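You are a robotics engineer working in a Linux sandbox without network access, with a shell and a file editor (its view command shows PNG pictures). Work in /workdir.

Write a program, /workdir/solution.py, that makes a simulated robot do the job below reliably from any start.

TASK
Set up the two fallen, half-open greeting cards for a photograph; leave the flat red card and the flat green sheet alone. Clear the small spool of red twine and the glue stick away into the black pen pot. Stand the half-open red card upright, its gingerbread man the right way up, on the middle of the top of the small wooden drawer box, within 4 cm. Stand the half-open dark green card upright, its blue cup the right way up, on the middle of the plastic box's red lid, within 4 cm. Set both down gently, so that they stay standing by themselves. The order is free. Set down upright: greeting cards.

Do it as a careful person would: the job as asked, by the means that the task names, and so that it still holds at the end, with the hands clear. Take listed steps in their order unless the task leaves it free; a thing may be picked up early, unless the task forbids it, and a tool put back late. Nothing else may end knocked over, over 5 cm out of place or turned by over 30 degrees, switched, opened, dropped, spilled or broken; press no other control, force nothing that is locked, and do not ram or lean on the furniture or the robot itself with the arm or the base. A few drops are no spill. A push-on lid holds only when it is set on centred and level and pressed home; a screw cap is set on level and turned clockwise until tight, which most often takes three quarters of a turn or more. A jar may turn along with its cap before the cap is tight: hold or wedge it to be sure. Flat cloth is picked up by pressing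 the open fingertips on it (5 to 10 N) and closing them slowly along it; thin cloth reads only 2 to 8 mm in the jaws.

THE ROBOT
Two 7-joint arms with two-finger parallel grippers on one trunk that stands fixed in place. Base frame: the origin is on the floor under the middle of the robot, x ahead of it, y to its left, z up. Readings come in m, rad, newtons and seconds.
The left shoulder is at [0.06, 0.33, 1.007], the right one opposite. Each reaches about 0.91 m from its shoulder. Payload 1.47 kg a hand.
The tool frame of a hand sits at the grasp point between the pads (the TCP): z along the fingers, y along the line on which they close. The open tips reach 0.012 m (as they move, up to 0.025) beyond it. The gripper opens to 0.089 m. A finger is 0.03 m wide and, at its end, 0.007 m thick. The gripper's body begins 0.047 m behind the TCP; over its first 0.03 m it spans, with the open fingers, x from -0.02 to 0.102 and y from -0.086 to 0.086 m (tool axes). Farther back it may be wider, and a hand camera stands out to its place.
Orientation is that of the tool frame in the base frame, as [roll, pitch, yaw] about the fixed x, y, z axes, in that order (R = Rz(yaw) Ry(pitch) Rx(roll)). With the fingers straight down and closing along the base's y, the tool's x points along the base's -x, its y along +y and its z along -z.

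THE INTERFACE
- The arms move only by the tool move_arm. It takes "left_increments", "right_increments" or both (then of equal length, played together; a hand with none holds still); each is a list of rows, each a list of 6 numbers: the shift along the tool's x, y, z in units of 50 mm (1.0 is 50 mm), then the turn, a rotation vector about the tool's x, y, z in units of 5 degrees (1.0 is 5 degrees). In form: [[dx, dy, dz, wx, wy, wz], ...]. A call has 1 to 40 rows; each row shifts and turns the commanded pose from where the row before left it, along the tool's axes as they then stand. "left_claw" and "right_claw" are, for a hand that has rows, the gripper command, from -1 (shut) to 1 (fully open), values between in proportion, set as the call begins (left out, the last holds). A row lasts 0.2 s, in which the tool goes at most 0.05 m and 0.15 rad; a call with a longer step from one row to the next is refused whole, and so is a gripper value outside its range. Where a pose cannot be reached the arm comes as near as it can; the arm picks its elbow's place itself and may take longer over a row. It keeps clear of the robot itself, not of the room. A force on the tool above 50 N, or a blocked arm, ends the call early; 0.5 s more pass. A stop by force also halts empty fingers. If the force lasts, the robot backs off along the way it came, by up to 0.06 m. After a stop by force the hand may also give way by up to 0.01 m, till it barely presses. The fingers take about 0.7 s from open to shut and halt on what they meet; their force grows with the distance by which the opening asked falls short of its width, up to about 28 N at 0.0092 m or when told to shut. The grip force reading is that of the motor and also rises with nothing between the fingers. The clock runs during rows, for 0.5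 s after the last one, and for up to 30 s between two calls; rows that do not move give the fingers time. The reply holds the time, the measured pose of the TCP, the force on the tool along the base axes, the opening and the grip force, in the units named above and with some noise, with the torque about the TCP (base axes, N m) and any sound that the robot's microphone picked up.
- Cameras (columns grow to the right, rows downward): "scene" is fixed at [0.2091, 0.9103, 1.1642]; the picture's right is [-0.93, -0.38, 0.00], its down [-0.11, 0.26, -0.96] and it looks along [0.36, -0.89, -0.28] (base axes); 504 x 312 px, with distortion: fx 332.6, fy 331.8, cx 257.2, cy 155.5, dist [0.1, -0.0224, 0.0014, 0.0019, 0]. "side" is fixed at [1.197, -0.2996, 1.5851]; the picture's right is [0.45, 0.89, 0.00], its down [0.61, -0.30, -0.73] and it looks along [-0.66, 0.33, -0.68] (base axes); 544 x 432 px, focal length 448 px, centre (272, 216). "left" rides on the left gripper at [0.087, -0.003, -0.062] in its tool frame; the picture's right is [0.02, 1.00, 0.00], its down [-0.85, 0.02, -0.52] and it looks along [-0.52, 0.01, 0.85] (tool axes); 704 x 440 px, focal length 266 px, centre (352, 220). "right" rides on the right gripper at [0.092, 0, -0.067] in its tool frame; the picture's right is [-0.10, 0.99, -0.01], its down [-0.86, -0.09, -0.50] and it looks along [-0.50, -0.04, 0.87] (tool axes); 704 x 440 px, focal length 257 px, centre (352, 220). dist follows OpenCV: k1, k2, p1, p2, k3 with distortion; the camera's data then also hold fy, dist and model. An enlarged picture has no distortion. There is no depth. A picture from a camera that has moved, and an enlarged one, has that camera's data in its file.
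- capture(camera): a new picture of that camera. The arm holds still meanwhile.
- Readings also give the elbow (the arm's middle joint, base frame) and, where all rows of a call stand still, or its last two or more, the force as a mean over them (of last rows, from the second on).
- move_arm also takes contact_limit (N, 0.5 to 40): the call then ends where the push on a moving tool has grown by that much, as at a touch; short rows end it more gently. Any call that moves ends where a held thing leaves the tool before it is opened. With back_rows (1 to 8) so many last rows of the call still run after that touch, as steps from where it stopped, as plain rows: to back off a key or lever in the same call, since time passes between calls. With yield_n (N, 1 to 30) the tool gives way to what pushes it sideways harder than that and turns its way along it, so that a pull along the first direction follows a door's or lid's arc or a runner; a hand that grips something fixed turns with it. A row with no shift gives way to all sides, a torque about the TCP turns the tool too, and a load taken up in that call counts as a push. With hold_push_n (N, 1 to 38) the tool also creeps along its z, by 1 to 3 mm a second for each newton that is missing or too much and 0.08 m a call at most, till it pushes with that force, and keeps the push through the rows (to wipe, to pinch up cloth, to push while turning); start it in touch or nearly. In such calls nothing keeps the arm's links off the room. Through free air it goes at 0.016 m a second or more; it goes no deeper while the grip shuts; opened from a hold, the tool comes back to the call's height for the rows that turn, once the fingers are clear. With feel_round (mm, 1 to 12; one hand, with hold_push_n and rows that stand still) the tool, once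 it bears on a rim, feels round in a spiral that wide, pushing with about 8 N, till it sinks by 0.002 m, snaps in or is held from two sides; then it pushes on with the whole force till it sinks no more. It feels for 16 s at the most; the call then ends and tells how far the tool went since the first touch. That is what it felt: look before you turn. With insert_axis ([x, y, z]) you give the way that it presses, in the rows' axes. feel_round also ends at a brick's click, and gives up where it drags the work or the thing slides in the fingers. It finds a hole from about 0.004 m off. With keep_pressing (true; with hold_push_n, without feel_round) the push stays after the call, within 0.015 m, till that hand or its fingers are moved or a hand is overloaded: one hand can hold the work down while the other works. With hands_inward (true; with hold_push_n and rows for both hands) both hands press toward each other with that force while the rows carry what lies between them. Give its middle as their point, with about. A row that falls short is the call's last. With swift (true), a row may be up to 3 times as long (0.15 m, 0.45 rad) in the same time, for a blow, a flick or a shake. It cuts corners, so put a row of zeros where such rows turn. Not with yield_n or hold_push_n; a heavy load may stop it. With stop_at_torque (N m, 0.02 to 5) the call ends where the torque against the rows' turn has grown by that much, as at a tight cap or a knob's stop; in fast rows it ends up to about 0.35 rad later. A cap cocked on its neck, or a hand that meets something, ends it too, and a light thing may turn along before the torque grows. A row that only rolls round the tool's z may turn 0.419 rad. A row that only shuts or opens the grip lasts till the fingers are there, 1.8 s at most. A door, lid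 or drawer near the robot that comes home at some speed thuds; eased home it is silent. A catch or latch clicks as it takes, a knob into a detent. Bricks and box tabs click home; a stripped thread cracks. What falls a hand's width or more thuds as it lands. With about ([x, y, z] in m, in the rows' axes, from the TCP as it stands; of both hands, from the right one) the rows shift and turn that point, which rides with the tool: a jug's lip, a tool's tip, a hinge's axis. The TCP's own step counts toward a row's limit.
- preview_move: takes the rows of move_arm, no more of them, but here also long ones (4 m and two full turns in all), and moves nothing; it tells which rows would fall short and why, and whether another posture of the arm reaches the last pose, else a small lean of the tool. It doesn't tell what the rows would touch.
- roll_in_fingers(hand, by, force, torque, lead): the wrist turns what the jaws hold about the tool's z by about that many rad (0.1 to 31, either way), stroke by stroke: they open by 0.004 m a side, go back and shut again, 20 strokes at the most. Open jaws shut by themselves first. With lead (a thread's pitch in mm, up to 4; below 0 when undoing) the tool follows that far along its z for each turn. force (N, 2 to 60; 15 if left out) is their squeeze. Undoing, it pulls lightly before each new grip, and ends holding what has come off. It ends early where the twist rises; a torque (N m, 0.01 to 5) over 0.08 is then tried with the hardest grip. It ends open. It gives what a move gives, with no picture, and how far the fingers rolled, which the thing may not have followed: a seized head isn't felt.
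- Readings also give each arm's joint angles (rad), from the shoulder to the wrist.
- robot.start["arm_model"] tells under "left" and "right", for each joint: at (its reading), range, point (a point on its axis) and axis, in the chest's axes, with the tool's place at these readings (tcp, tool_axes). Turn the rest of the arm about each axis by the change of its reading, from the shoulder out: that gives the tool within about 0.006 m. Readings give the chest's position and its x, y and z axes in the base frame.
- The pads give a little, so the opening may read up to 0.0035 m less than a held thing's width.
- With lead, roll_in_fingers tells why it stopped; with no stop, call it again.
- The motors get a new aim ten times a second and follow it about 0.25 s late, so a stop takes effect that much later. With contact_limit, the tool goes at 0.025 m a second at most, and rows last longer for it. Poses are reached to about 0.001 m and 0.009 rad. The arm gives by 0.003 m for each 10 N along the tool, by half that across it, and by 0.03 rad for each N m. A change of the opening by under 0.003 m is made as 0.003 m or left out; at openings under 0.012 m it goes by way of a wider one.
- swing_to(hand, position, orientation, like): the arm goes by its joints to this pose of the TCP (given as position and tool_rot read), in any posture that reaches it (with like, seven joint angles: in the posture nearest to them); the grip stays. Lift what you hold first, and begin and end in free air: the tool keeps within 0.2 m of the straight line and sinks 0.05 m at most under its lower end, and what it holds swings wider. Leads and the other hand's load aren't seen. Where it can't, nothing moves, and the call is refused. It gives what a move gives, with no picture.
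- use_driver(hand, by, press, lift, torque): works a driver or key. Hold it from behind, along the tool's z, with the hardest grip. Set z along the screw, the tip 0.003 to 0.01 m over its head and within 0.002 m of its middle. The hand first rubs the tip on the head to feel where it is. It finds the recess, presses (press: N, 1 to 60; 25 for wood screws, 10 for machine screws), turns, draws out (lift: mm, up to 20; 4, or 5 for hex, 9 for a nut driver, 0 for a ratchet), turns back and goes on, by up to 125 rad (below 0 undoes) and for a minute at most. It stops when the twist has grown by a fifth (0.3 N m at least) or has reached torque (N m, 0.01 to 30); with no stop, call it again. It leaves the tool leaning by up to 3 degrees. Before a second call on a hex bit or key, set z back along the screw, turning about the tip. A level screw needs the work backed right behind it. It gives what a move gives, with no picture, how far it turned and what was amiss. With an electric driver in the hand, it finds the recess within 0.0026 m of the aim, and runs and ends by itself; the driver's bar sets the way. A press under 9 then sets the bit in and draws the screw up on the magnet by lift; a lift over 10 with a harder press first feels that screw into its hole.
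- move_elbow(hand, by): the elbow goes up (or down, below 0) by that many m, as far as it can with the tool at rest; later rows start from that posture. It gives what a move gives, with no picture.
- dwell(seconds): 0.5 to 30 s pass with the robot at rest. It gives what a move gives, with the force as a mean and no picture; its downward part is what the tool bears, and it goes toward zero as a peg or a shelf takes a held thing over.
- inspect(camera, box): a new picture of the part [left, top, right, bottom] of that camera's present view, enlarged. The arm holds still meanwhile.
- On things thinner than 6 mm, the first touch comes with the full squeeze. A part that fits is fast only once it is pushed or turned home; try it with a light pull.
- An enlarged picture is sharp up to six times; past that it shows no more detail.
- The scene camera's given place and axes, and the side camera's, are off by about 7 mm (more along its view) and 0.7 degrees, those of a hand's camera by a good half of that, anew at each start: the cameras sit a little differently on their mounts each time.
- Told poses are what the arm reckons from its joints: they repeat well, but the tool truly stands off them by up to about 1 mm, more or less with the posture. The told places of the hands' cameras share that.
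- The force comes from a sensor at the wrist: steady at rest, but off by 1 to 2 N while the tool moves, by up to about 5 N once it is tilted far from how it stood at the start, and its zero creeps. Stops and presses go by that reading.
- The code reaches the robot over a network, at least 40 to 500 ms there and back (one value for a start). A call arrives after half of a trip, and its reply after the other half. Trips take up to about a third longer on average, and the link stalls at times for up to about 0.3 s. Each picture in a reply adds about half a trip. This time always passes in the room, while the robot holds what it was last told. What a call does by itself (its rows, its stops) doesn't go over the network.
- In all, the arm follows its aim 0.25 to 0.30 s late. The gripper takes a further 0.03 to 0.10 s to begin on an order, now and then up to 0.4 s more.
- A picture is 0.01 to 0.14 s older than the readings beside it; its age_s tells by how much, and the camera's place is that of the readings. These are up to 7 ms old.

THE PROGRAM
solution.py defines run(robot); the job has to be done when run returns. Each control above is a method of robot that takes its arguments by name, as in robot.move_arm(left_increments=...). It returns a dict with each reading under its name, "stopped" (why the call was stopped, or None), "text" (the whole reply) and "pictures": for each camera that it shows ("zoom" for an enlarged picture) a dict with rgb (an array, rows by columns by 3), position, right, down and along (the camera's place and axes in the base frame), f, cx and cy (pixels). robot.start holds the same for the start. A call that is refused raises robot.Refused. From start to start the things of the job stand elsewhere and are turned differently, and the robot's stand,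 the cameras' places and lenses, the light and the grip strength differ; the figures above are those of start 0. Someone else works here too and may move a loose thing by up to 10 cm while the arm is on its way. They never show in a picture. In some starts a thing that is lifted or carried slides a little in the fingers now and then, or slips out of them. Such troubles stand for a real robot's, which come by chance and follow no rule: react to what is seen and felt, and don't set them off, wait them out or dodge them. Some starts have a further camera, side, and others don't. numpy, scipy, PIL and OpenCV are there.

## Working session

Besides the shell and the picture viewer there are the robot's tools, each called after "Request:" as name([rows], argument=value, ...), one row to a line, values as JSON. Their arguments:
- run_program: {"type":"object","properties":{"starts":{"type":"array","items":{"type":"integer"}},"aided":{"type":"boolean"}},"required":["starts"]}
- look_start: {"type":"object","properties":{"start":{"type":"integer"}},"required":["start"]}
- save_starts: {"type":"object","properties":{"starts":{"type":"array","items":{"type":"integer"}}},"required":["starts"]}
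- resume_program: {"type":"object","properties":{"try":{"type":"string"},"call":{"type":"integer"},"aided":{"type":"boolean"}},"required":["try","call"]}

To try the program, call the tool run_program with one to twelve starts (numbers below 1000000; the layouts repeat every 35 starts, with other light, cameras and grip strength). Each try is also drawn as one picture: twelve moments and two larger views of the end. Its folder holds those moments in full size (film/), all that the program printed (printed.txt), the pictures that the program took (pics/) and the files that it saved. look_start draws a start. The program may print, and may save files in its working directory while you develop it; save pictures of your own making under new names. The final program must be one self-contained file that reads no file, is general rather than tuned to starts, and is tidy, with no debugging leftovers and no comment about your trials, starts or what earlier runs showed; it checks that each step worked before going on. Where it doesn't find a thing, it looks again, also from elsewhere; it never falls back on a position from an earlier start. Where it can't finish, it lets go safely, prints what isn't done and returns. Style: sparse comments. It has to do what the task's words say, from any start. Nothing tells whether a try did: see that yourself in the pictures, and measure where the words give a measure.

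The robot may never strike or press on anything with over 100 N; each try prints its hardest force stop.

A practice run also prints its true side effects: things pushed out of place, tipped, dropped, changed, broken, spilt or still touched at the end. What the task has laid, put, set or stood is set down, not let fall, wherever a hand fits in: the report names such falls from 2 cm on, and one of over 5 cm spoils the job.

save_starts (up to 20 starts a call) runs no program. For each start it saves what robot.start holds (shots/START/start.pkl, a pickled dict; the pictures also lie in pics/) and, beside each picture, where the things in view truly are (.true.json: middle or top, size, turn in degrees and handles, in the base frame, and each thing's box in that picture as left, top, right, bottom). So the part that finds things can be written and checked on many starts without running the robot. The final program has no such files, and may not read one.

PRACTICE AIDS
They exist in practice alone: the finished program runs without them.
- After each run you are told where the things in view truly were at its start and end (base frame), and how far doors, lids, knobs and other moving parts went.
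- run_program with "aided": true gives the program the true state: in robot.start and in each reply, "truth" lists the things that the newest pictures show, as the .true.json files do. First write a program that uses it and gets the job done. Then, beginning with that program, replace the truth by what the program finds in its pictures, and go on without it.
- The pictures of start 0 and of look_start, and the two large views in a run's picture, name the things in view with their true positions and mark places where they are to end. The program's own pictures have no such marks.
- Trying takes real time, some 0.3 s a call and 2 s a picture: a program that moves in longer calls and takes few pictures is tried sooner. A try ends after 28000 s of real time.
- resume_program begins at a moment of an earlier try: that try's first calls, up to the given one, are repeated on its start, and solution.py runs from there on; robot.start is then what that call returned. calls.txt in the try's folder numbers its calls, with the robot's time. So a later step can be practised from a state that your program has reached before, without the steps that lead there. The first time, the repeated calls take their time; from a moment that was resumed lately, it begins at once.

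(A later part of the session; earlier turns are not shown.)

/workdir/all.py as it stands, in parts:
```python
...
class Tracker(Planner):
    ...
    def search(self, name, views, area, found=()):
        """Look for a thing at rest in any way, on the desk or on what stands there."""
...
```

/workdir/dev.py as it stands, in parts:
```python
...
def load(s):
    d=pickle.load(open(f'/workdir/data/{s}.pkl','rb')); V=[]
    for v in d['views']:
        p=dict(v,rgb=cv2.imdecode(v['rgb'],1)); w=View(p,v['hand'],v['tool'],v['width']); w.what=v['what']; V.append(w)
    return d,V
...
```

Request:
run_program(starts=[2124,2125,2126,2127,2128,2129,2130,2131,2132,2133,2134])

```text
start 2124: the program ran to its end; ended at 417 s after 200 calls; force stops 0; side effects: none; picture: runs/036_start2124/film.png
truly, at the start (base frame, m): twine spool middle [0.662, 0.065, 0.769], turned -94.0 degrees; pen pot middle [0.799, 0.119, 0.808], turned -92.0 degrees; glue stick middle [0.602, 0.123, 0.801], turned 104.0 degrees; gingerbread greeting card middle [0.548, 0.039, 0.781], turned -73.0 degrees; small drawer box middle [0.794, -0.174, 0.817], turned -94.0 degrees; cocoa thank-you card middle [0.526, -0.406, 0.781], turned -69.0 degrees; lid middle [0.563, -0.165, 0.812], turned -113.0 degrees; scrap box middle [0.563, -0.165, 0.783], turned -113.0 degrees
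truly, at the end (base frame, m): twine spool middle [0.813, 0.116, 0.779], turned -139.0 degrees; pen pot middle [0.8, 0.119, 0.808], turned -91.0 degrees; glue stick middle [0.783, 0.124, 0.812], turned 116.0 degrees; gingerbread greeting card middle [0.796, -0.187, 0.955], turned -155.0 degrees; small drawer box middle [0.794, -0.174, 0.817], turned -94.0 degrees; cocoa thank-you card middle [0.571, -0.177, 0.891], turned -129.0 degrees; lid middle [0.563, -0.165, 0.812], turned -113.0 degrees
truly, parts that move: buttons drawer slides from 0 (shut) to 95 (open) mm: 0 at the start, 0 to 0 on the way, 0 at the end; bells drawer slides from 0 (shut) to 95 (open) mm: 0 at the start, 0 to 0 on the way, 0 at the end; foam drawer slides from 0 (shut) to 95 (open) mm: 0 at the start, 0 to 0 on the way, 0 at the end; twine drawer slides from 0 (shut) to 95 (open) mm: 0 at the start, 0 to 0 on the way, 0 at the end; spare drawer slides from 0 (shut) to 95 (open) mm: 0 at the start, 0 to 0 on the way, 0 at the end; gems drawer slides from 0 (shut) to 95 (open) mm: 0 at the start, 0 to 0 on the way, 0 at the end; heat tool switch slides from 0 (shut) to 8 (open) mm: 0 at the start, 0 to 0 on the way, 0 at the end; pull tab slides from 0 (shut) to 12 (open) mm: 0 at the start, 0 to 0 on the way, 0 at the end
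All done.

start 2125: the program ran to its end; ended at 376 s after 224 calls; force stops 0; side effects: none; picture: runs/036_start2125/film.png
truly, at the start (base frame, m): twine spool middle [0.609, 0.128, 0.774], turned -91.0 degrees; pen pot middle [0.804, 0.125, 0.814], turned 35.0 degrees; glue stick middle [0.619, 0.442, 0.807], turned -128.0 degrees; gingerbread greeting card middle [0.496, 0.097, 0.786], turned -68.0 degrees; small drawer box middle [0.745, -0.106, 0.822], turned -90.0 degrees; cocoa thank-you card middle [0.496, -0.349, 0.786], turned -66.0 degrees; lid middle [0.514, -0.098, 0.818], turned -105.0 degrees; scrap box middle [0.514, -0.098, 0.789], turned -105.0 degrees
truly, at the end (base frame, m): twine spool middle [0.824, 0.127, 0.785], turned -93.0 degrees; pen pot middle [0.804, 0.126, 0.814], turned 36.0 degrees; glue stick middle [0.784, 0.129, 0.817], turned -145.0 degrees; gingerbread greeting card middle [0.751, -0.119, 0.96], turned -136.0 degrees; small drawer box middle [0.745, -0.106, 0.822], turned -90.0 degrees; cocoa thank-you card middle [0.524, -0.108, 0.896], turned -121.0 degrees; lid middle [0.514, -0.098, 0.818], turned -105.0 degrees
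truly, parts that move: pull tab slides from 0 (shut) to 12 (open) mm: 0 at the start, 0 to 0 on the way, 0 at the end; buttons drawer slides from 0 (shut) to 95 (open) mm: 0 at the start, 0 to 0 on the way, 0 at the end; bells drawer slides from 0 (shut) to 95 (open) mm: 0 at the start, 0 to 0 on the way, 0 at the end; foam drawer slides from 0 (shut) to 95 (open) mm: 0 at the start, 0 to 0 on the way, 0 at the end; twine drawer slides from 0 (shut) to 95 (open) mm: 0 at the start, 0 to 0 on the way, 0 at the end; gems drawer slides from 0 (shut) to 95 (open) mm: 0 at the start, 0 to 0 on the way, 0 at the end; spare drawer slides from 0 (shut) to 95 (open) mm: 0 at the start, 0 to 0 on the way, 0 at the end; glass cleaner spray trigger turns from 0 (shut) to 20 (open) degrees: -0 at the start, -0 to -0 on the way, -0 at the end
Trying again: the red card isn't where it should be
All done.

start 2126: the program ran to its end; ended at 343 s after 202 calls; force stops 0; side effects: none; picture: runs/036_start2126/film.png
truly, at the start (base frame, m): twine spool middle [0.663, 0.044, 0.781], turned -97.0 degrees; pen pot middle [0.823, 0.07, 0.821], turned 174.0 degrees; glue stick middle [0.554, 0.3, 0.814], turned -9.0 degrees; gingerbread greeting card middle [0.547, 0.024, 0.794], turned -73.0 degrees; small drawer box middle [0.787, -0.2, 0.829], turned -97.0 degrees; cocoa thank-you card middle [0.505, -0.42, 0.794], turned -72.0 degrees; lid middle [0.545, -0.177, 0.825], turned -79.0 degrees; scrap box middle [0.545, -0.177, 0.796], turned -79.0 degrees
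truly, at the end (base frame, m): twine spool middle [0.809, 0.056, 0.792], turned -107.0 degrees; pen pot middle [0.823, 0.07, 0.821], turned 174.0 degrees; glue stick middle [0.839, 0.076, 0.824], turned -55.0 degrees; gingerbread greeting card middle [0.774, -0.195, 0.967], turned 82.0 degrees; small drawer box middle [0.787, -0.2, 0.829], turned -97.0 degrees; cocoa thank-you card middle [0.558, -0.181, 0.904], turned -95.0 degrees; lid middle [0.545, -0.177, 0.825], turned -79.0 degrees
truly, parts that move: buttons drawer slides from 0 (shut) to 95 (open) mm: 0 at the start, 0 to 0 on the way, 0 at the end; bells drawer slides from 0 (shut) to 95 (open) mm: 0 at the start, 0 to 0 on the way, 0 at the end; foam drawer slides from 0 (shut) to 95 (open) mm: 0 at the start, 0 to 0 on the way, 0 at the end; gems drawer slides from 0 (shut) to 95 (open) mm: 0 at the start, 0 to 0 on the way, 0 at the end; twine drawer slides from 0 (shut) to 95 (open) mm: 0 at the start, 0 to 0 on the way, 0 at the end; spare drawer slides from 0 (shut) to 95 (open) mm: 0 at the start, 0 to 0 on the way, 0 at the end; pull tab slides from 0 (shut) to 12 (open) mm: 0 at the start, 0 to 0 on the way, 0 at the end; blending foam slides from 0 (shut) to 5 (open) mm: -0 at the start, -0 to -0 on the way, -0 at the end
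All done.

start 2127: the program ran to its end; ended at 341 s after 199 calls; force stops 0; side effects: none; picture: runs/036_start2127/film.png
truly, at the start (base frame, m): twine spool middle [0.674, 0.064, 0.782], turned -96.0 degrees; pen pot middle [0.769, 0.055, 0.822], turned -130.0 degrees; glue stick middle [0.729, 0.421, 0.815], turned -99.0 degrees; gingerbread greeting card middle [0.559, 0.042, 0.794], turned -73.0 degrees; small drawer box middle [0.798, -0.184, 0.83], turned -92.0 degrees; cocoa thank-you card middle [0.521, -0.402, 0.794], turned -71.0 degrees; lid middle [0.562, -0.167, 0.825], turned -86.0 degrees
truly, at the end (base frame, m): twine spool middle [0.786, 0.048, 0.793], turned -138.0 degrees; pen pot middle [0.769, 0.056, 0.822], turned -131.0 degrees; glue stick middle [0.752, 0.066, 0.825], turned -132.0 degrees; gingerbread greeting card middle [0.798, -0.196, 0.968], turned -168.0 degrees; small drawer box middle [0.798, -0.184, 0.83], turned -92.0 degrees; cocoa thank-you card middle [0.575, -0.171, 0.904], turned -101.0 degrees; lid middle [0.562, -0.167, 0.826], turned -86.0 degrees
truly, parts that move: buttons drawer slides from 0 (shut) to 95 (open) mm: 0 at the start, 0 to 0 on the way, 0 at the end; bells drawer slides from 0 (shut) to 95 (open) mm: 0 at the start, 0 to 0 on the way, 0 at the end; foam drawer slides from 0 (shut) to 95 (open) mm: 0 at the start, 0 to 0 on the way, 0 at the end; gems drawer slides from 0 (shut) to 95 (open) mm: 0 at the start, 0 to 0 on the way, 0 at the end; twine drawer slides from 0 (shut) to 95 (open) mm: 0 at the start, 0 to 0 on the way, 0 at the end; spare drawer slides from 0 (shut) to 95 (open) mm: 0 at the start, 0 to 0 on the way, 0 at the end; pull tab slides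 from 0 (shut) to 12 (open) mm: 0 at the start, 0 to 0 on the way, 0 at the end; blending foam slides from 0 (shut) to 5 (open) mm: -0 at the start, -0 to -0 on the way, -0 at the end
All done.

start 2128: the program ran to its end; ended at 357 s after 222 calls; force stops 0; side effects: none; picture: runs/036_start2128/film.png
truly, at the start (base frame, m): twine spool middle [0.609, 0.075, 0.768], turned -91.0 degrees; pen pot middle [0.713, 0.068, 0.807], turned -88.0 degrees; glue stick middle [0.606, 0.264, 0.8], turned -44.0 degrees; gingerbread greeting card middle [0.496, 0.044, 0.78], turned -68.0 degrees; small drawer box middle [0.749, -0.157, 0.816], turned -90.0 degrees; cocoa thank-you card middle [0.495, -0.402, 0.78], turned -67.0 degrees; lid middle [0.525, -0.16, 0.811], turned -85.0 degrees; scrap box middle [0.525, -0.16, 0.782], turned -85.0 degrees
truly, at the end (base frame, m): twine spool middle [0.73, 0.062, 0.778], turned -120.0 degrees; pen pot middle [0.713, 0.068, 0.807], turned -88.0 degrees; glue stick middle [0.697, 0.074, 0.811], turned -65.0 degrees; gingerbread greeting card middle [0.736, -0.162, 0.954], turned 119.0 degrees; small drawer box middle [0.749, -0.157, 0.816], turned -90.0 degrees; cocoa thank-you card middle [0.538, -0.167, 0.89], turned -100.0 degrees; lid middle [0.525, -0.16, 0.811], turned -85.0 degrees
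truly, parts that move: pull tab slides from 0 (shut) to 12 (open) mm: 0 at the start, 0 to 0 on the way, 0 at the end; buttons drawer slides from 0 (shut) to 95 (open) mm: 0 at the start, 0 to 0 on the way, 0 at the end; bells drawer slides from 0 (shut) to 95 (open) mm: 0 at the start, 0 to 0 on the way, 0 at the end; foam drawer slides from 0 (shut) to 95 (open) mm: 0 at the start, 0 to 0 on the way, 0 at the end; gems drawer slides from 0 (shut) to 95 (open) mm: 0 at the start, 0 to 0 on the way, 0 at the end; twine drawer slides from 0 (shut) to 95 (open) mm: 0 at the start, 0 to 0 on the way, 0 at the end; spare drawer slides from 0 (shut) to 95 (open) mm: 0 at the start, 0 to 0 on the way, 0 at the end; blending foam slides from 0 (shut) to 5 (open) mm: -0 at the start, -0 to -0 on the way, -0 at the end
Trying again: the hand touched something on its way to the green card
All done.

start 2129: the program ran to its end; ended at 409 s after 209 calls; force stops 0; side effects: none; picture: runs/036_start2129/film.png
truly, at the start (base frame, m): twine spool middle [0.616, 0.051, 0.775], turned -96.0 degrees; pen pot middle [0.805, 0.063, 0.814], turned -45.0 degrees; glue stick middle [0.423, 0.095, 0.807], turned 142.0 degrees; gingerbread greeting card middle [0.501, 0.03, 0.787], turned -73.0 degrees; small drawer box middle [0.738, -0.193, 0.823], turned -96.0 degrees; cocoa thank-you card middle [0.461, -0.414, 0.787], turned -72.0 degrees; lid middle [0.5, -0.174, 0.818], turned -109.0 degrees; scrap box middle [0.5, -0.174, 0.789], turned -109.0 degrees
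truly, at the end (base frame, m): twine spool middle [0.787, 0.065, 0.785], turned -144.0 degrees; pen pot middle [0.805, 0.063, 0.814], turned -45.0 degrees; glue stick middle [0.813, 0.045, 0.818], turned -148.0 degrees; gingerbread greeting card middle [0.743, -0.207, 0.961], turned -142.0 degrees; small drawer box middle [0.738, -0.193, 0.823], turned -96.0 degrees; cocoa thank-you card middle [0.509, -0.185, 0.897], turned -125.0 degrees; lid middle [0.5, -0.174, 0.818], turned -109.0 degrees
truly, parts that move: buttons drawer slides from 0 (shut) to 95 (open) mm: 0 at the start, 0 to 0 on the way, 0 at the end; bells drawer slides from 0 (shut) to 95 (open) mm: 0 at the start, 0 to 0 on the way, 0 at the end; foam drawer slides from 0 (shut) to 95 (open) mm: 0 at the start, 0 to 0 on the way, 0 at the end; pull tab slides from 0 (shut) to 12 (open) mm: 0 at the start, 0 to 0 on the way, 0 at the end; gems drawer slides from 0 (shut) to 95 (open) mm: 0 at the start, 0 to 0 on the way, 0 at the end; twine drawer slides from 0 (shut) to 95 (open) mm: 0 at the start, 0 to 0 on the way, 0 at the end; spare drawer slides from 0 (shut) to 95 (open) mm: 0 at the start, 0 to 0 on the way, 0 at the end; blending foam slides from 0 (shut) to 5 (open) mm: -0 at the start, -0 to -0 on the way, -0 at the end
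All done.

start 2130: the program ran to its end; ended at 351 s after 200 calls; force stops 0; side effects: none; picture: runs/036_start2130/film.png
truly, at the start (base frame, m): twine spool middle [0.605, -0.316, 0.772], turned -131.0 degrees; pen pot middle [0.666, -0.375, 0.812], turned -66.0 degrees; glue stick middle [0.585, -0.076, 0.805], turned -116.0 degrees; gingerbread greeting card middle [0.499, -0.267, 0.784], turned -108.0 degrees; small drawer box middle [0.564, -0.597, 0.82], turned -116.0 degrees; cocoa thank-you card middle [0.213, -0.61, 0.784], turned -106.0 degrees; lid middle [0.399, -0.441, 0.815], turned -129.0 degrees; bells drawer middle [0.555, -0.593, 0.841], slid to 0.0 (shut 0.0, open 0.095); twine drawer middle [0.515, -0.677, 0.841], slid to 0.0 (shut 0.0, open 0.095); buttons drawer middle [0.596, -0.509, 0.841], slid to 0.0 (shut 0.0, open 0.095); scrap box middle [0.399, -0.441, 0.786], turned -129.0 degrees; ink pad lid middle [0.316, -0.647, 0.787], turned -131.0 degrees
truly, at the end (base frame, m): twine spool middle [0.677, -0.382, 0.783], turned -171.0 degrees; pen pot middle [0.666, -0.376, 0.812], turned -67.0 degrees; glue stick middle [0.649, -0.36, 0.815], turned -155.0 degrees; gingerbread greeting card middle [0.562, -0.61, 0.958], turned -178.0 degrees; small drawer box middle [0.564, -0.597, 0.82], turned -116.0 degrees; cocoa thank-you card middle [0.404, -0.455, 0.894], turned -146.0 degrees; lid middle [0.399, -0.441, 0.816], turned -129.0 degrees; ink pad lid middle [0.316, -0.647, 0.787], turned -131.0 degrees; ink pad middle [0.316, -0.647, 0.783], turned -131.0 degrees; ink pad lid middle [0.316, -0.647, 0.769], turned -131.0 degrees; twine drawer middle [0.515, -0.677, 0.841], slid to 0.0 (shut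 0.0, open 0.095); scrap box middle [0.399, -0.441, 0.786], turned -129.0 degrees; bells drawer middle [0.555, -0.593, 0.841], slid to 0.0 (shut 0.0, open 0.095)
truly, parts that move: bells drawer slides from 0 (shut) to 95 (open) mm: 0 at the start, 0 to 0 on the way, 0 at the end; twine drawer slides from 0 (shut) to 95 (open) mm: 0 at the start, 0 to 0 on the way, 0 at the end; buttons drawer slides from 0 (shut) to 95 (open) mm: 0 at the start, 0 to 0 on the way, 0 at the end; foam drawer slides from 0 (shut) to 95 (open) mm: 0 at the start, 0 to 0 on the way, 0 at the end; gems drawer slides from 0 (shut) to 95 (open) mm: 0 at the start, 0 to 0 on the way, 0 at the end; spare drawer slides from 0 (shut) to 95 (open) mm: 0 at the start, 0 to 0 on the way, 0 at the end; heat tool switch slides from 0 (shut) to 8 (open) mm: 0 at the start, 0 to 0 on the way, 0 at the end; pull tab slides from 0 (shut) to 12 (open) mm: 0 at the start, 0 to 0 on the way, 0 at the end
All done.

start 2131: the program ran to its end; ended at 558 s after 327 calls; force stops 0; side effects: none; picture: runs/036_start2131/film.png
truly, at the start (base frame, m): twine spool middle [0.599, 0.039, 0.778], turned -93.0 degrees; pen pot middle [0.787, 0.033, 0.818], turned 93.0 degrees; glue stick middle [0.589, 0.36, 0.811], turned 70.0 degrees; gingerbread greeting card middle [0.485, 0.012, 0.791], turned -70.0 degrees; small drawer box middle [0.736, -0.205, 0.826], turned -84.0 degrees; cocoa thank-you card middle [0.47, -0.434, 0.791], turned -68.0 degrees; lid middle [0.513, -0.173, 0.822], turned -74.0 degrees
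truly, at the end (base frame, m): twine spool middle [0.774, 0.031, 0.789], turned -30.0 degrees; pen pot middle [0.787, 0.033, 0.818], turned 93.0 degrees; glue stick middle [0.798, 0.014, 0.821], turned 55.0 degrees; gingerbread greeting card middle [0.721, -0.199, 0.964], turned 80.0 degrees; small drawer box middle [0.736, -0.205, 0.826], turned -84.0 degrees; cocoa thank-you card middle [0.526, -0.178, 0.901], turned -90.0 degrees; lid middle [0.513, -0.173, 0.822], turned -74.0 degrees
truly, parts that move: pull tab slides from 0 (shut) to 12 (open) mm: 0 at the start, 0 to 0 on the way, 0 at the end; buttons drawer slides from 0 (shut) to 95 (open) mm: 0 at the start, 0 to 0 on the way, 0 at the end; foam drawer slides from 0 (shut) to 95 (open) mm: 0 at the start, 0 to 0 on the way, 0 at the end; bells drawer slides from 0 (shut) to 95 (open) mm: 0 at the start, 0 to 0 on the way, 0 at the end; gems drawer slides from 0 (shut) to 95 (open) mm: 0 at the start, 0 to 0 on the way, 0 at the end; twine drawer slides from 0 (shut) to 95 (open) mm: 0 at the start, 0 to 0 on the way, 0 at the end; spare drawer slides from 0 (shut) to 95 (open) mm: 0 at the start, 0 to 0 on the way, 0 at the end; blending foam slides from 0 (shut) to 5 (open) mm: -0 at the start, -0 to -0 on the way, -0 at the end
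Trying again: the red card isn't where it should be
Trying again: the left arm can't follow its path
Trying again: there is no way to set the red card down
Trying again: there is no way to set the red card down
Trying again: there is no way to set the red card down
Trying again: the red card can't be set down
Trying again: the red card isn't where it should be
All done.

start 2132: the program ran to its end; ended at 374 s after 226 calls; force stops 0; side effects: none; picture: runs/036_start2132/film.png
truly, at the start (base frame, m): twine spool middle [0.584, 0.15, 0.769], turned -89.0 degrees; pen pot middle [0.716, 0.209, 0.808], turned 112.0 degrees; glue stick middle [0.391, 0.44, 0.801], turned 159.0 degrees; gingerbread greeting card middle [0.473, 0.114, 0.781], turned -65.0 degrees; small drawer box middle [0.746, -0.084, 0.817], turned -80.0 degrees; cocoa thank-you card middle [0.492, -0.332, 0.781], turned -64.0 degrees; lid middle [0.518, -0.087, 0.812], turned -96.0 degrees; scrap box middle [0.518, -0.087, 0.783], turned -96.0 degrees; ink pad lid middle [0.593, -0.29, 0.784], turned -89.0 degrees; ink pad middle [0.593, -0.29, 0.78], turned -89.0 degrees; ink pad lid middle [0.593, -0.29, 0.765], turned -89.0 degrees
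truly, at the end (base frame, m): twine spool middle [0.726, 0.2, 0.779], turned -157.0 degrees; pen pot middle [0.716, 0.209, 0.808], turned 112.0 degrees; glue stick middle [0.698, 0.214, 0.812], turned 116.0 degrees; gingerbread greeting card middle [0.752, -0.096, 0.955], turned -141.0 degrees; small drawer box middle [0.746, -0.084, 0.817], turned -80.0 degrees; cocoa thank-you card middle [0.529, -0.097, 0.891], turned -112.0 degrees; lid middle [0.518, -0.087, 0.812], turned -96.0 degrees
truly, parts that move: pull tab slides from 0 (shut) to 12 (open) mm: 0 at the start, 0 to 0 on the way, 0 at the end; buttons drawer slides from 0 (shut) to 95 (open) mm: 0 at the start, 0 to 0 on the way, 0 at the end; bells drawer slides from 0 (shut) to 95 (open) mm: 0 at the start, 0 to 0 on the way, 0 at the end; foam drawer slides from 0 (shut) to 95 (open) mm: 0 at the start, 0 to 0 on the way, 0 at the end; twine drawer slides from 0 (shut) to 95 (open) mm: 0 at the start, 0 to 0 on the way, 0 at the end; gems drawer slides from 0 (shut) to 95 (open) mm: 0 at the start, 0 to 0 on the way, 0 at the end; spare drawer slides from 0 (shut) to 95 (open) mm: 0 at the start, 0 to 0 on the way, 0 at the end; blending foam slides from 0 (shut) to 5 (open) mm: -0 at the start, -0 to -0 on the way, -0 at the end
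Trying again: the pen pot isn't where it should be
All done.

start 2133: the program ran to its end; ended at 407 s after 228 calls; force stops 0; side effects: none; picture: runs/036_start2133/film.png
truly, at the start (base frame, m): twine spool middle [0.602, 0.082, 0.778], turned -96.0 degrees; pen pot middle [0.807, 0.072, 0.818], turned 71.0 degrees; glue stick middle [0.406, 0.068, 0.811], turned -133.0 degrees; gingerbread greeting card middle [0.498, 0.065, 0.791], turned -79.0 degrees; small drawer box middle [0.717, -0.162, 0.826], turned -96.0 degrees; cocoa thank-you card middle [0.444, -0.382, 0.791], turned -72.0 degrees; lid middle [0.51, -0.132, 0.822], turned -107.0 degrees; scrap box middle [0.51, -0.132, 0.793], turned -107.0 degrees
truly, at the end (base frame, m): twine spool middle [0.798, 0.08, 0.789], turned 4.0 degrees; pen pot middle [0.807, 0.072, 0.818], turned 71.0 degrees; glue stick middle [0.814, 0.054, 0.821], turned -63.0 degrees; gingerbread greeting card middle [0.71, -0.173, 0.964], turned 158.0 degrees; small drawer box middle [0.717, -0.162, 0.826], turned -96.0 degrees; cocoa thank-you card middle [0.519, -0.144, 0.9], turned -122.0 degrees; lid middle [0.51, -0.132, 0.822], turned -107.0 degrees
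truly, parts that move: pull tab slides from 0 (shut) to 12 (open) mm: 0 at the start, 0 to 0 on the way, 0 at the end; buttons drawer slides from 0 (shut) to 95 (open) mm: 0 at the start, 0 to 0 on the way, 0 at the end; bells drawer slides from 0 (shut) to 95 (open) mm: 0 at the start, 0 to 0 on the way, 0 at the end; foam drawer slides from 0 (shut) to 95 (open) mm: 0 at the start, 0 to 0 on the way, 0 at the end; gems drawer slides from 0 (shut) to 95 (open) mm: 0 at the start, 0 to 0 on the way, 0 at the end; twine drawer slides from 0 (shut) to 95 (open) mm: 0 at the start, 0 to 0 on the way, 0 at the end; spare drawer slides from 0 (shut) to 95 (open) mm: 0 at the start, 0 to 0 on the way, 0 at the end; glass cleaner spray trigger turns from 0 (shut) to 20 (open) degrees: -0 at the start, -0 to -0 on the way, -0 at the end
Trying again: the red card isn't where it should be
All done.

start 2134: the program ran to its end; ended at 378 s after 203 calls; force stops 0; side effects: none; picture: runs/036_start2134/film.png
truly, at the start (base frame, m): twine spool middle [0.598, 0.108, 0.768], turned -87.0 degrees; pen pot middle [0.691, 0.096, 0.807], turned -69.0 degrees; glue stick middle [0.502, 0.133, 0.8], turned 138.0 degrees; gingerbread greeting card middle [0.498, 0.066, 0.78], turned -82.0 degrees; small drawer box middle [0.756, -0.114, 0.816], turned -84.0 degrees; cocoa thank-you card middle [0.523, -0.377, 0.78], turned -62.0 degrees; lid middle [0.537, -0.131, 0.811], turned -86.0 degrees; scrap box middle [0.537, -0.131, 0.782], turned -86.0 degrees
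truly, at the end (base frame, m): twine spool middle [0.705, 0.097, 0.778], turned -109.0 degrees; pen pot middle [0.691, 0.096, 0.807], turned -69.0 degrees; glue stick middle [0.674, 0.102, 0.811], turned 152.0 degrees; gingerbread greeting card middle [0.76, -0.129, 0.954], turned -145.0 degrees; small drawer box middle [0.756, -0.114, 0.816], turned -84.0 degrees; cocoa thank-you card middle [0.549, -0.139, 0.89], turned -102.0 degrees; lid middle [0.537, -0.131, 0.811], turned -86.0 degrees
truly, parts that move: pull tab slides from 0 (shut) to 12 (open) mm: 0 at the start, 0 to 0 on the way, 0 at the end; buttons drawer slides from 0 (shut) to 95 (open) mm: 0 at the start, 0 to 0 on the way, 0 at the end; bells drawer slides from 0 (shut) to 95 (open) mm: 0 at the start, 0 to 0 on the way, 0 at the end; foam drawer slides from 0 (shut) to 95 (open) mm: 0 at the start, 0 to 0 on the way, 0 at the end; gems drawer slides from 0 (shut) to 95 (open) mm: 0 at the start, 0 to 0 on the way, 0 at the end; twine drawer slides from 0 (shut) to 95 (open) mm: 0 at the start, 0 to 0 on the way, 0 at the end; spare drawer slides from 0 (shut) to 95 (open) mm: 0 at the start, 0 to 0 on the way, 0 at the end; heat tool switch slides from 0 (shut) to 8 (open) mm: 0 at the start, 0 to 0 on the way, 0 at the end
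All done.
```

```bash
cd /workdir && cat > up.py <<'E'
import glob,json,cv2,numpy as np,sys
T="""2100 .808 -.024 .966 -156 .592 -.03 .902 -105
2101 .76 -.23 .96 109 .556 -.201 .896 -107
2102 .741 -.105 .959 144 .534 -.109 .895 -106
2103 .831 -.038 .959 -159 .601 -.056 .895 -101
2104 .79 -.093 .962 94 .57 -.091 .899 93
2105 .729 .382 .956 -136 .542 .252 .896 -154
2106 .768 -.158 .961 -143 .534 -.148 .898 -116
2107 .779 -.154 .966 -153 .553 -.138 .902 -102
2108 .763 -.061 .962 -150 .551 -.06 .898 -108
2109 .74 -.252 .968 -167 .514 -.213 .904 -105
2110 .753 -.123 .962 -148 .529 -.098 .898 -111
2111 .736 -.086 .962 -133 .518 -.092 .898 -121
2112 .778 -.082 .958 -149 .574 -.079 .895 -101
2113 .785 -.217 .963 -153 .565 -.199 .9 -97
2114 .756 -.077 .962 146 .55 -.086 .898 -99
2115 .773 -.093 .963 -141 .552 -.099 .899 -119
2116 .726 -.117 .97 145 .524 -.092 .906 -99
2117 .782 -.118 .971 -149 .549 -.114 .907 -93
2118 .801 -.028 .969 -162 .585 -.022 .905 -104
2119 .734 -.138 .968 66 .531 -.126 .904 -96
2120 .809 -.084 .953 -145 .593 -.099 .889 -111
2121 .748 -.128 .952 -145 .516 -.127 .888 -125
2122 .775 -.07 .963 -151 .563 -.079 .899 -111
2123 .743 -.046 .964 -145 .527 -.058 .9 -87
2124 .796 -.187 .955 -155 .571 -.177 .891 -129
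2125 .751 -.119 .96 -136 .524 -.108 .896 -121
2126 .774 -.195 .967 82 .558 -.181 .904 -95
2127 .798 -.196 .968 -168 .575 -.171 .904 -101
2128 .736 -.162 .954 119 .538 -.167 .89 -100
2129 .743 -.207 .961 -142 .509 -.185 .897 -125
2130 .562 -.61 .958 -178 .404 -.455 .894 -146
2131 .721 -.199 .964 80 .526 -.178 .901 -90
2132 .752 -.096 .955 -141 .529 -.097 .891 -112
2133 .71 -.173 .964 158 .519 -.144 .9 -122
2134 .76 -.129 .954 -145 .549 -.139 .89 -102"""
tiles=[]
for l in T.split('\n'):
    v=l.split(); s=v[0]; v=list(map(float,v[1:]))
    d=glob.glob(f'runs/03[456]_start{s}')[0]
    fs=sorted(glob.glob(d+'/pics/*_zoom.json'))
    pair=[]
    for k,last in ((0,26),(4,15)):
        c=np.array(v[k:k+3]); a=np.radians(v[k+3])
        best=None
        # the true middle is that of the back leaf; try both leaf directions and both sides, keep the whitest
        for sgn in (1,-1):
          for side in (1,-1):
            u=sgn*np.array([np.cos(a),np.sin(a),0]); fold=c-0.0525*u
            b=np.arctan2(u[1],u[0])+side*np.radians(32); w=np.array([np.cos(b),np.sin(b),0]); n=side*np.cross([0,0,1],w)
            mid=fold+0.0525*w; right=np.cross([0,0,1],n)
            gx,gy=np.meshgrid(np.linspace(-.06,.06,120),np.linspace(.082,-.082,164))
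            P=mid+gx[...,None]*right+gy[...,None]*np.array([0,0,1])
            for f in fs[-last:]:
                j=json.load(open(f)); e=np.array(j['position']); R=np.array([j['right'],j['down'],j['along']])
                face=(e-mid)@n/np.linalg.norm(e-mid)
                if face<0.1: continue
                q=(P-e)@R.T
                if q[...,2].min()<0.02: continue
                px=(q[...,:2]/q[...,2:]*j['f']+(j['cx'],j['cy'])).astype(np.float32)
                im=cv2.imread(f[:-4]+'png'); t=cv2.remap(im,px,None,cv2.INTER_LINEAR)
                L=np.log(t+6.0); rg=(L[...,2]-L[...,1])*(1 if k==0 else -1)
                col=rg>(0.45 if k==0 else 0.15)
                ax,ay=np.abs(gx),np.abs(gy); m=np.maximum(ax-.0525,ay-.074)
                sc=col[(m<0)&(m>-.005)].mean()*(1-col[(m<-.008)&(m>-.018)].mean())**3*face**.5*(t.sum(2)>0).mean()**3
                if best is None or sc>best[0]: best=sc,t
        pair.append(best[1])
    t=np.hstack(pair); t=np.vstack([np.zeros((16,240,3),np.uint8),t]); cv2.putText(t,s,(2,13),0,.5,(0,255,255),1); tiles.append(np.pad(t,((0,0),(0,6),(0,0))))
cv2.imwrite('v/up.png',np.vstack([np.hstack(tiles[i:i+7]) for i in range(0,35,7)]))
E
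timeout 500 python up.py; grep -n -i -E "preview|swing|refus" runs/036_start2131/calls.txt | sed -n 60,110p | cut -c1-170
```

```text
140:140 246.7 s preview_move
151:151 264.5 s swing_to
152:152 267.4 s swing_to
153:153 269.2 s swing_to
154:154 270.8 s swing_to
155:155 272.1 s swing_to
158:158 272.7 s preview_move
163:163 275.6 s swing_to
164:164 277.3 s swing_to
165:165 278.9 s swing_to
166:166 280.9 s swing_to
167:167 283.6 s swing_to
172:172 300.7 s swing_to
174:174 302.9 s swing_to
176:176 307.0 s swing_to
177:177 309.9 s swing_to
178:178 312.4 s swing_to
179:179 312.5 s preview_move
185:185 322.0 s swing_to
186:186 324.8 s swing_to
187:187 327.9 s swing_to
189:189 330.2 s swing_to
191:191 331.8 s swing_to
193:193 334.8 s swing_to
195:195 336.9 s swing_to
196:196 339.4 s swing_to
198:198 344.1 s swing_to
200:200 346.6 s swing_to
201:201 348.5 s swing_to
203:203 353.2 s swing_to
204:204 356.2 s swing_to
205:205 356.4 s preview_move
216:216 375.1 s swing_to
217:217 378.2 s swing_to
220:220 378.9 s preview_move
230:230 397.1 s swing_to
232:232 399.9 s swing_to
234:234 403.0 s swing_to
235:235 405.6 s swing_to
237:237 408.6 s swing_to
239:239 411.7 s swing_to
241:241 415.2 s swing_to
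243:243 417.7 s swing_to
245:245 420.9 s swing_to
247:247 424.2 s swing_to
248:248 425.7 s swing_to
250:250 428.2 s swing_to
252:252 431.3 s swing_to
254:254 433.9 s swing_to
256:256 436.6 s swing_to
258:258 440.1 s swing_to
```

View /workdir/v/up.png

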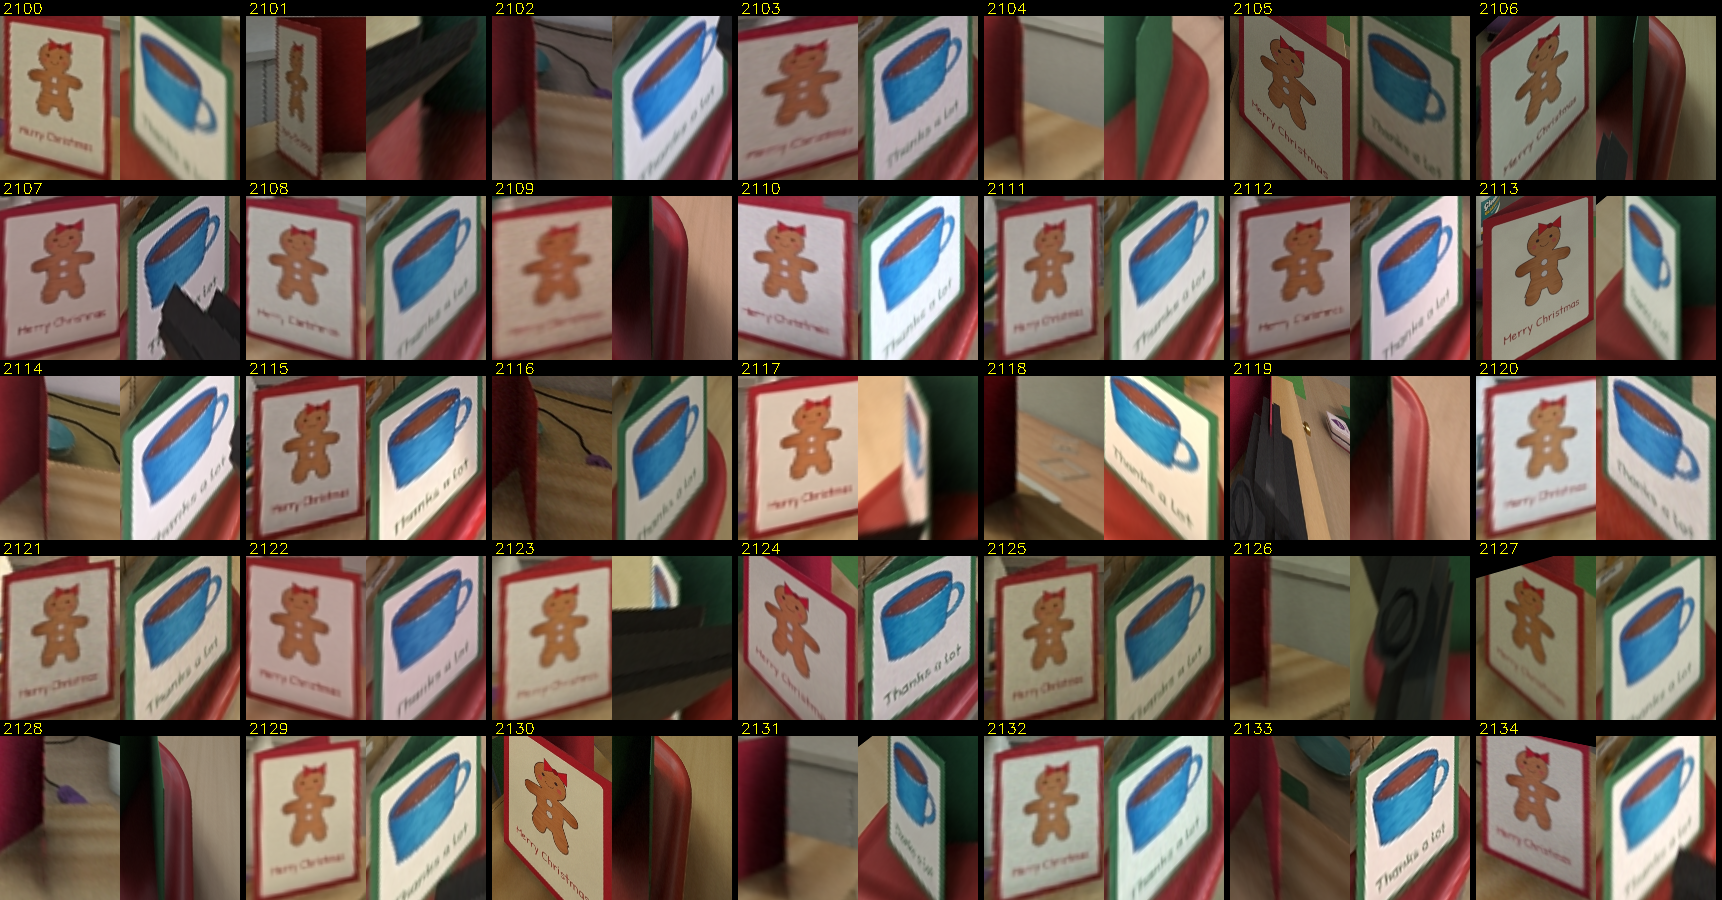

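View /workdir/runs/036_start2131/film.png

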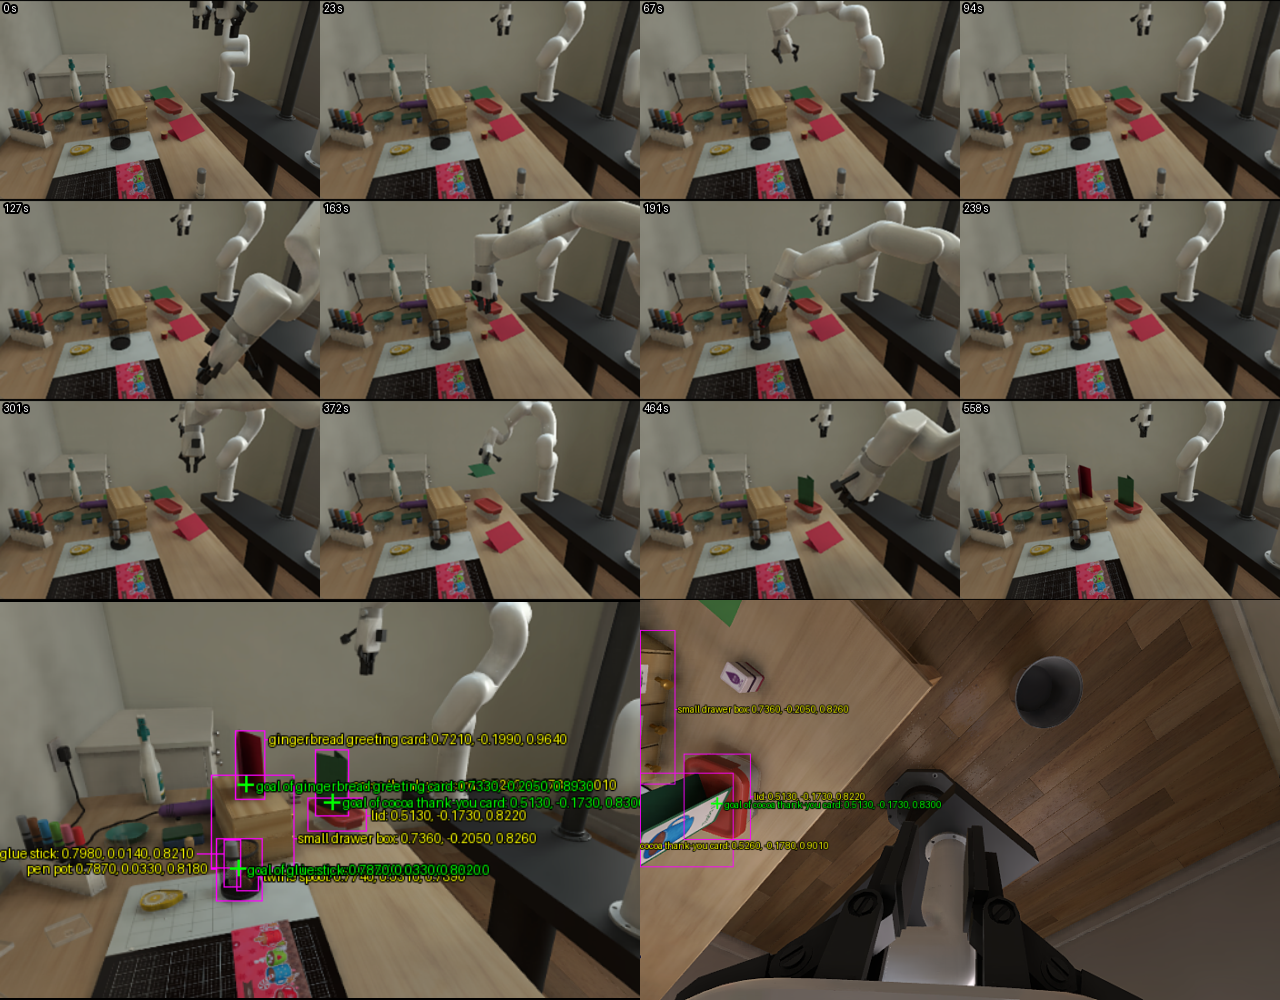

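```bash
cd /workdir && cat > up2.py <<'E'
import glob,json,cv2,numpy as np,re
T=re.search(r'T="""(.*?)"""',open('up.py').read(),re.S).group(1)
want={0:'2102 2104 2114 2116 2118 2119 2126 2128 2131 2133'.split(),4:'2101 2104 2106 2109 2117 2119 2123 2126 2128 2130'.split()}
tiles=[]
for k,last in ((0,45),(4,32)):
  for l in T.split('\n'):
    v=l.split(); s=v[0]; v=list(map(float,v[1:]))
    if s not in want[k]: continue
    d=glob.glob(f'runs/03[456]_start{s}')[0]
    fs=sorted(glob.glob(d+'/pics/*_zoom.json'))
    c=np.array(v[k:k+3]); a=np.radians(v[k+3]); u=np.array([np.cos(a),np.sin(a),0]); b=a-np.radians(32); w=np.array([np.cos(b),np.sin(b),0])
    mid=c-0.026*u+0.026*w; n=-np.cross([0,0,1],w); cand=[]
    for f in fs[-(14 if k or s=='2131' else 23):]:
        j=json.load(open(f)); e=np.array(j['position']); R=np.array([j['right'],j['down'],j['along']])
        z=(mid-e)/np.linalg.norm(mid-e); x=np.cross(z,[0,0,1]); x/=np.linalg.norm(x); y=np.cross(z,x)
        gx,gy=np.meshgrid(np.linspace(-.085,.085,170),np.linspace(-.105,.105,210))
        q=(mid+gx[...,None]*x+gy[...,None]*y-e)@R.T
        if q[...,2].min()<0.02: continue
        px=(q[...,:2]/q[...,2:]*j['f']+(j['cx'],j['cy'])).astype(np.float32)
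        t=cv2.remap(cv2.imread(f[:-4]+'png'),px,None,cv2.INTER_LINEAR)
        if (t.sum(2)>0).mean()>0.6: cand.append((-z@n,t))
    cand.sort(key=lambda p:-p[0])
    t=np.hstack([p[1] for p in cand[:2]]).copy(); cv2.putText(t,s,(2,13),0,.5,(0,255,255),2); tiles.append(np.pad(t,((0,4),(0,6),(0,0))))
cv2.imwrite('v/up.png',np.vstack([np.hstack(tiles[i:i+5]) for i in range(0,20,5)]))
E
timeout 500 python up2.py
```

```text
(no output)
```

View /workdir/v/up.png

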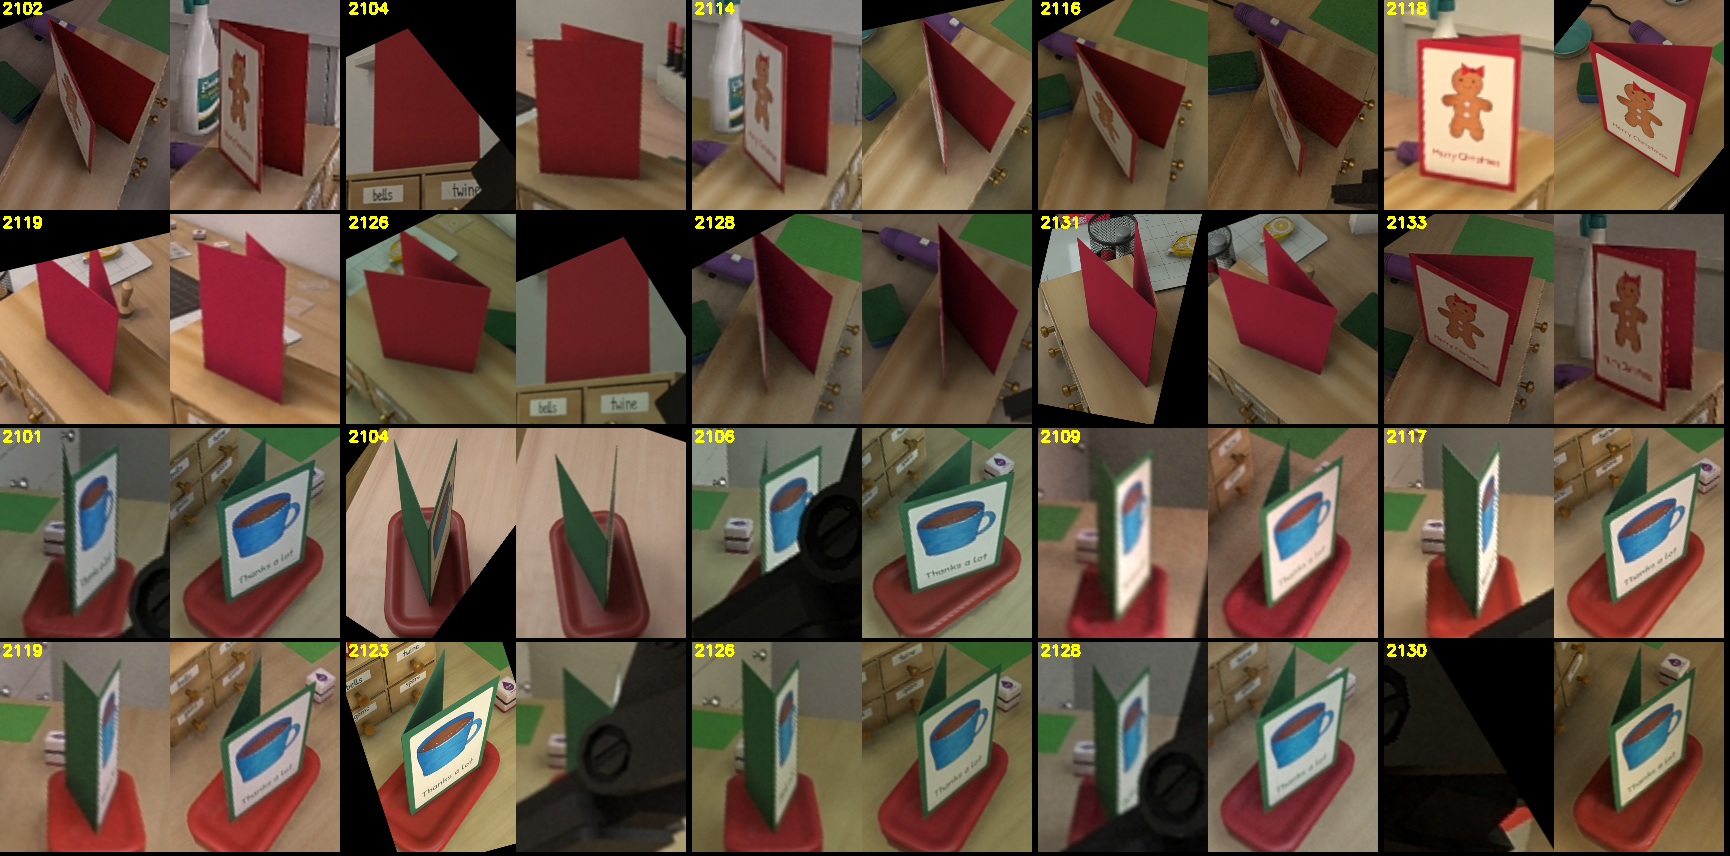

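```bash
cd /workdir && cmp solution.py final_v2.py && cmp solution.py runs/036_start2134/solution.py && echo same && cat runs/03[456]_*/printed.txt | cut -c1-60 | sort | uniq -c && grep -l "isn't where" runs/03[456]_*/printed.txt | wc -l
```

```text
same
     35 All done.
      2 Trying again: the green card isn't where it should be
      2 Trying again: the hand touched something on its way to the g
      1 Trying again: the left arm can't follow its path
      1 Trying again: the left arm stopped: stopped in row 4 (left h
      1 Trying again: the left arm stopped: stopped in row 6 (left h
      1 Trying again: the pen pot isn't where it should be
      1 Trying again: the red card can't be set down
      9 Trying again: the red card isn't where it should be
      1 Trying again: the spool isn't where it should be
      3 Trying again: there is no way to set the red card down
12
```

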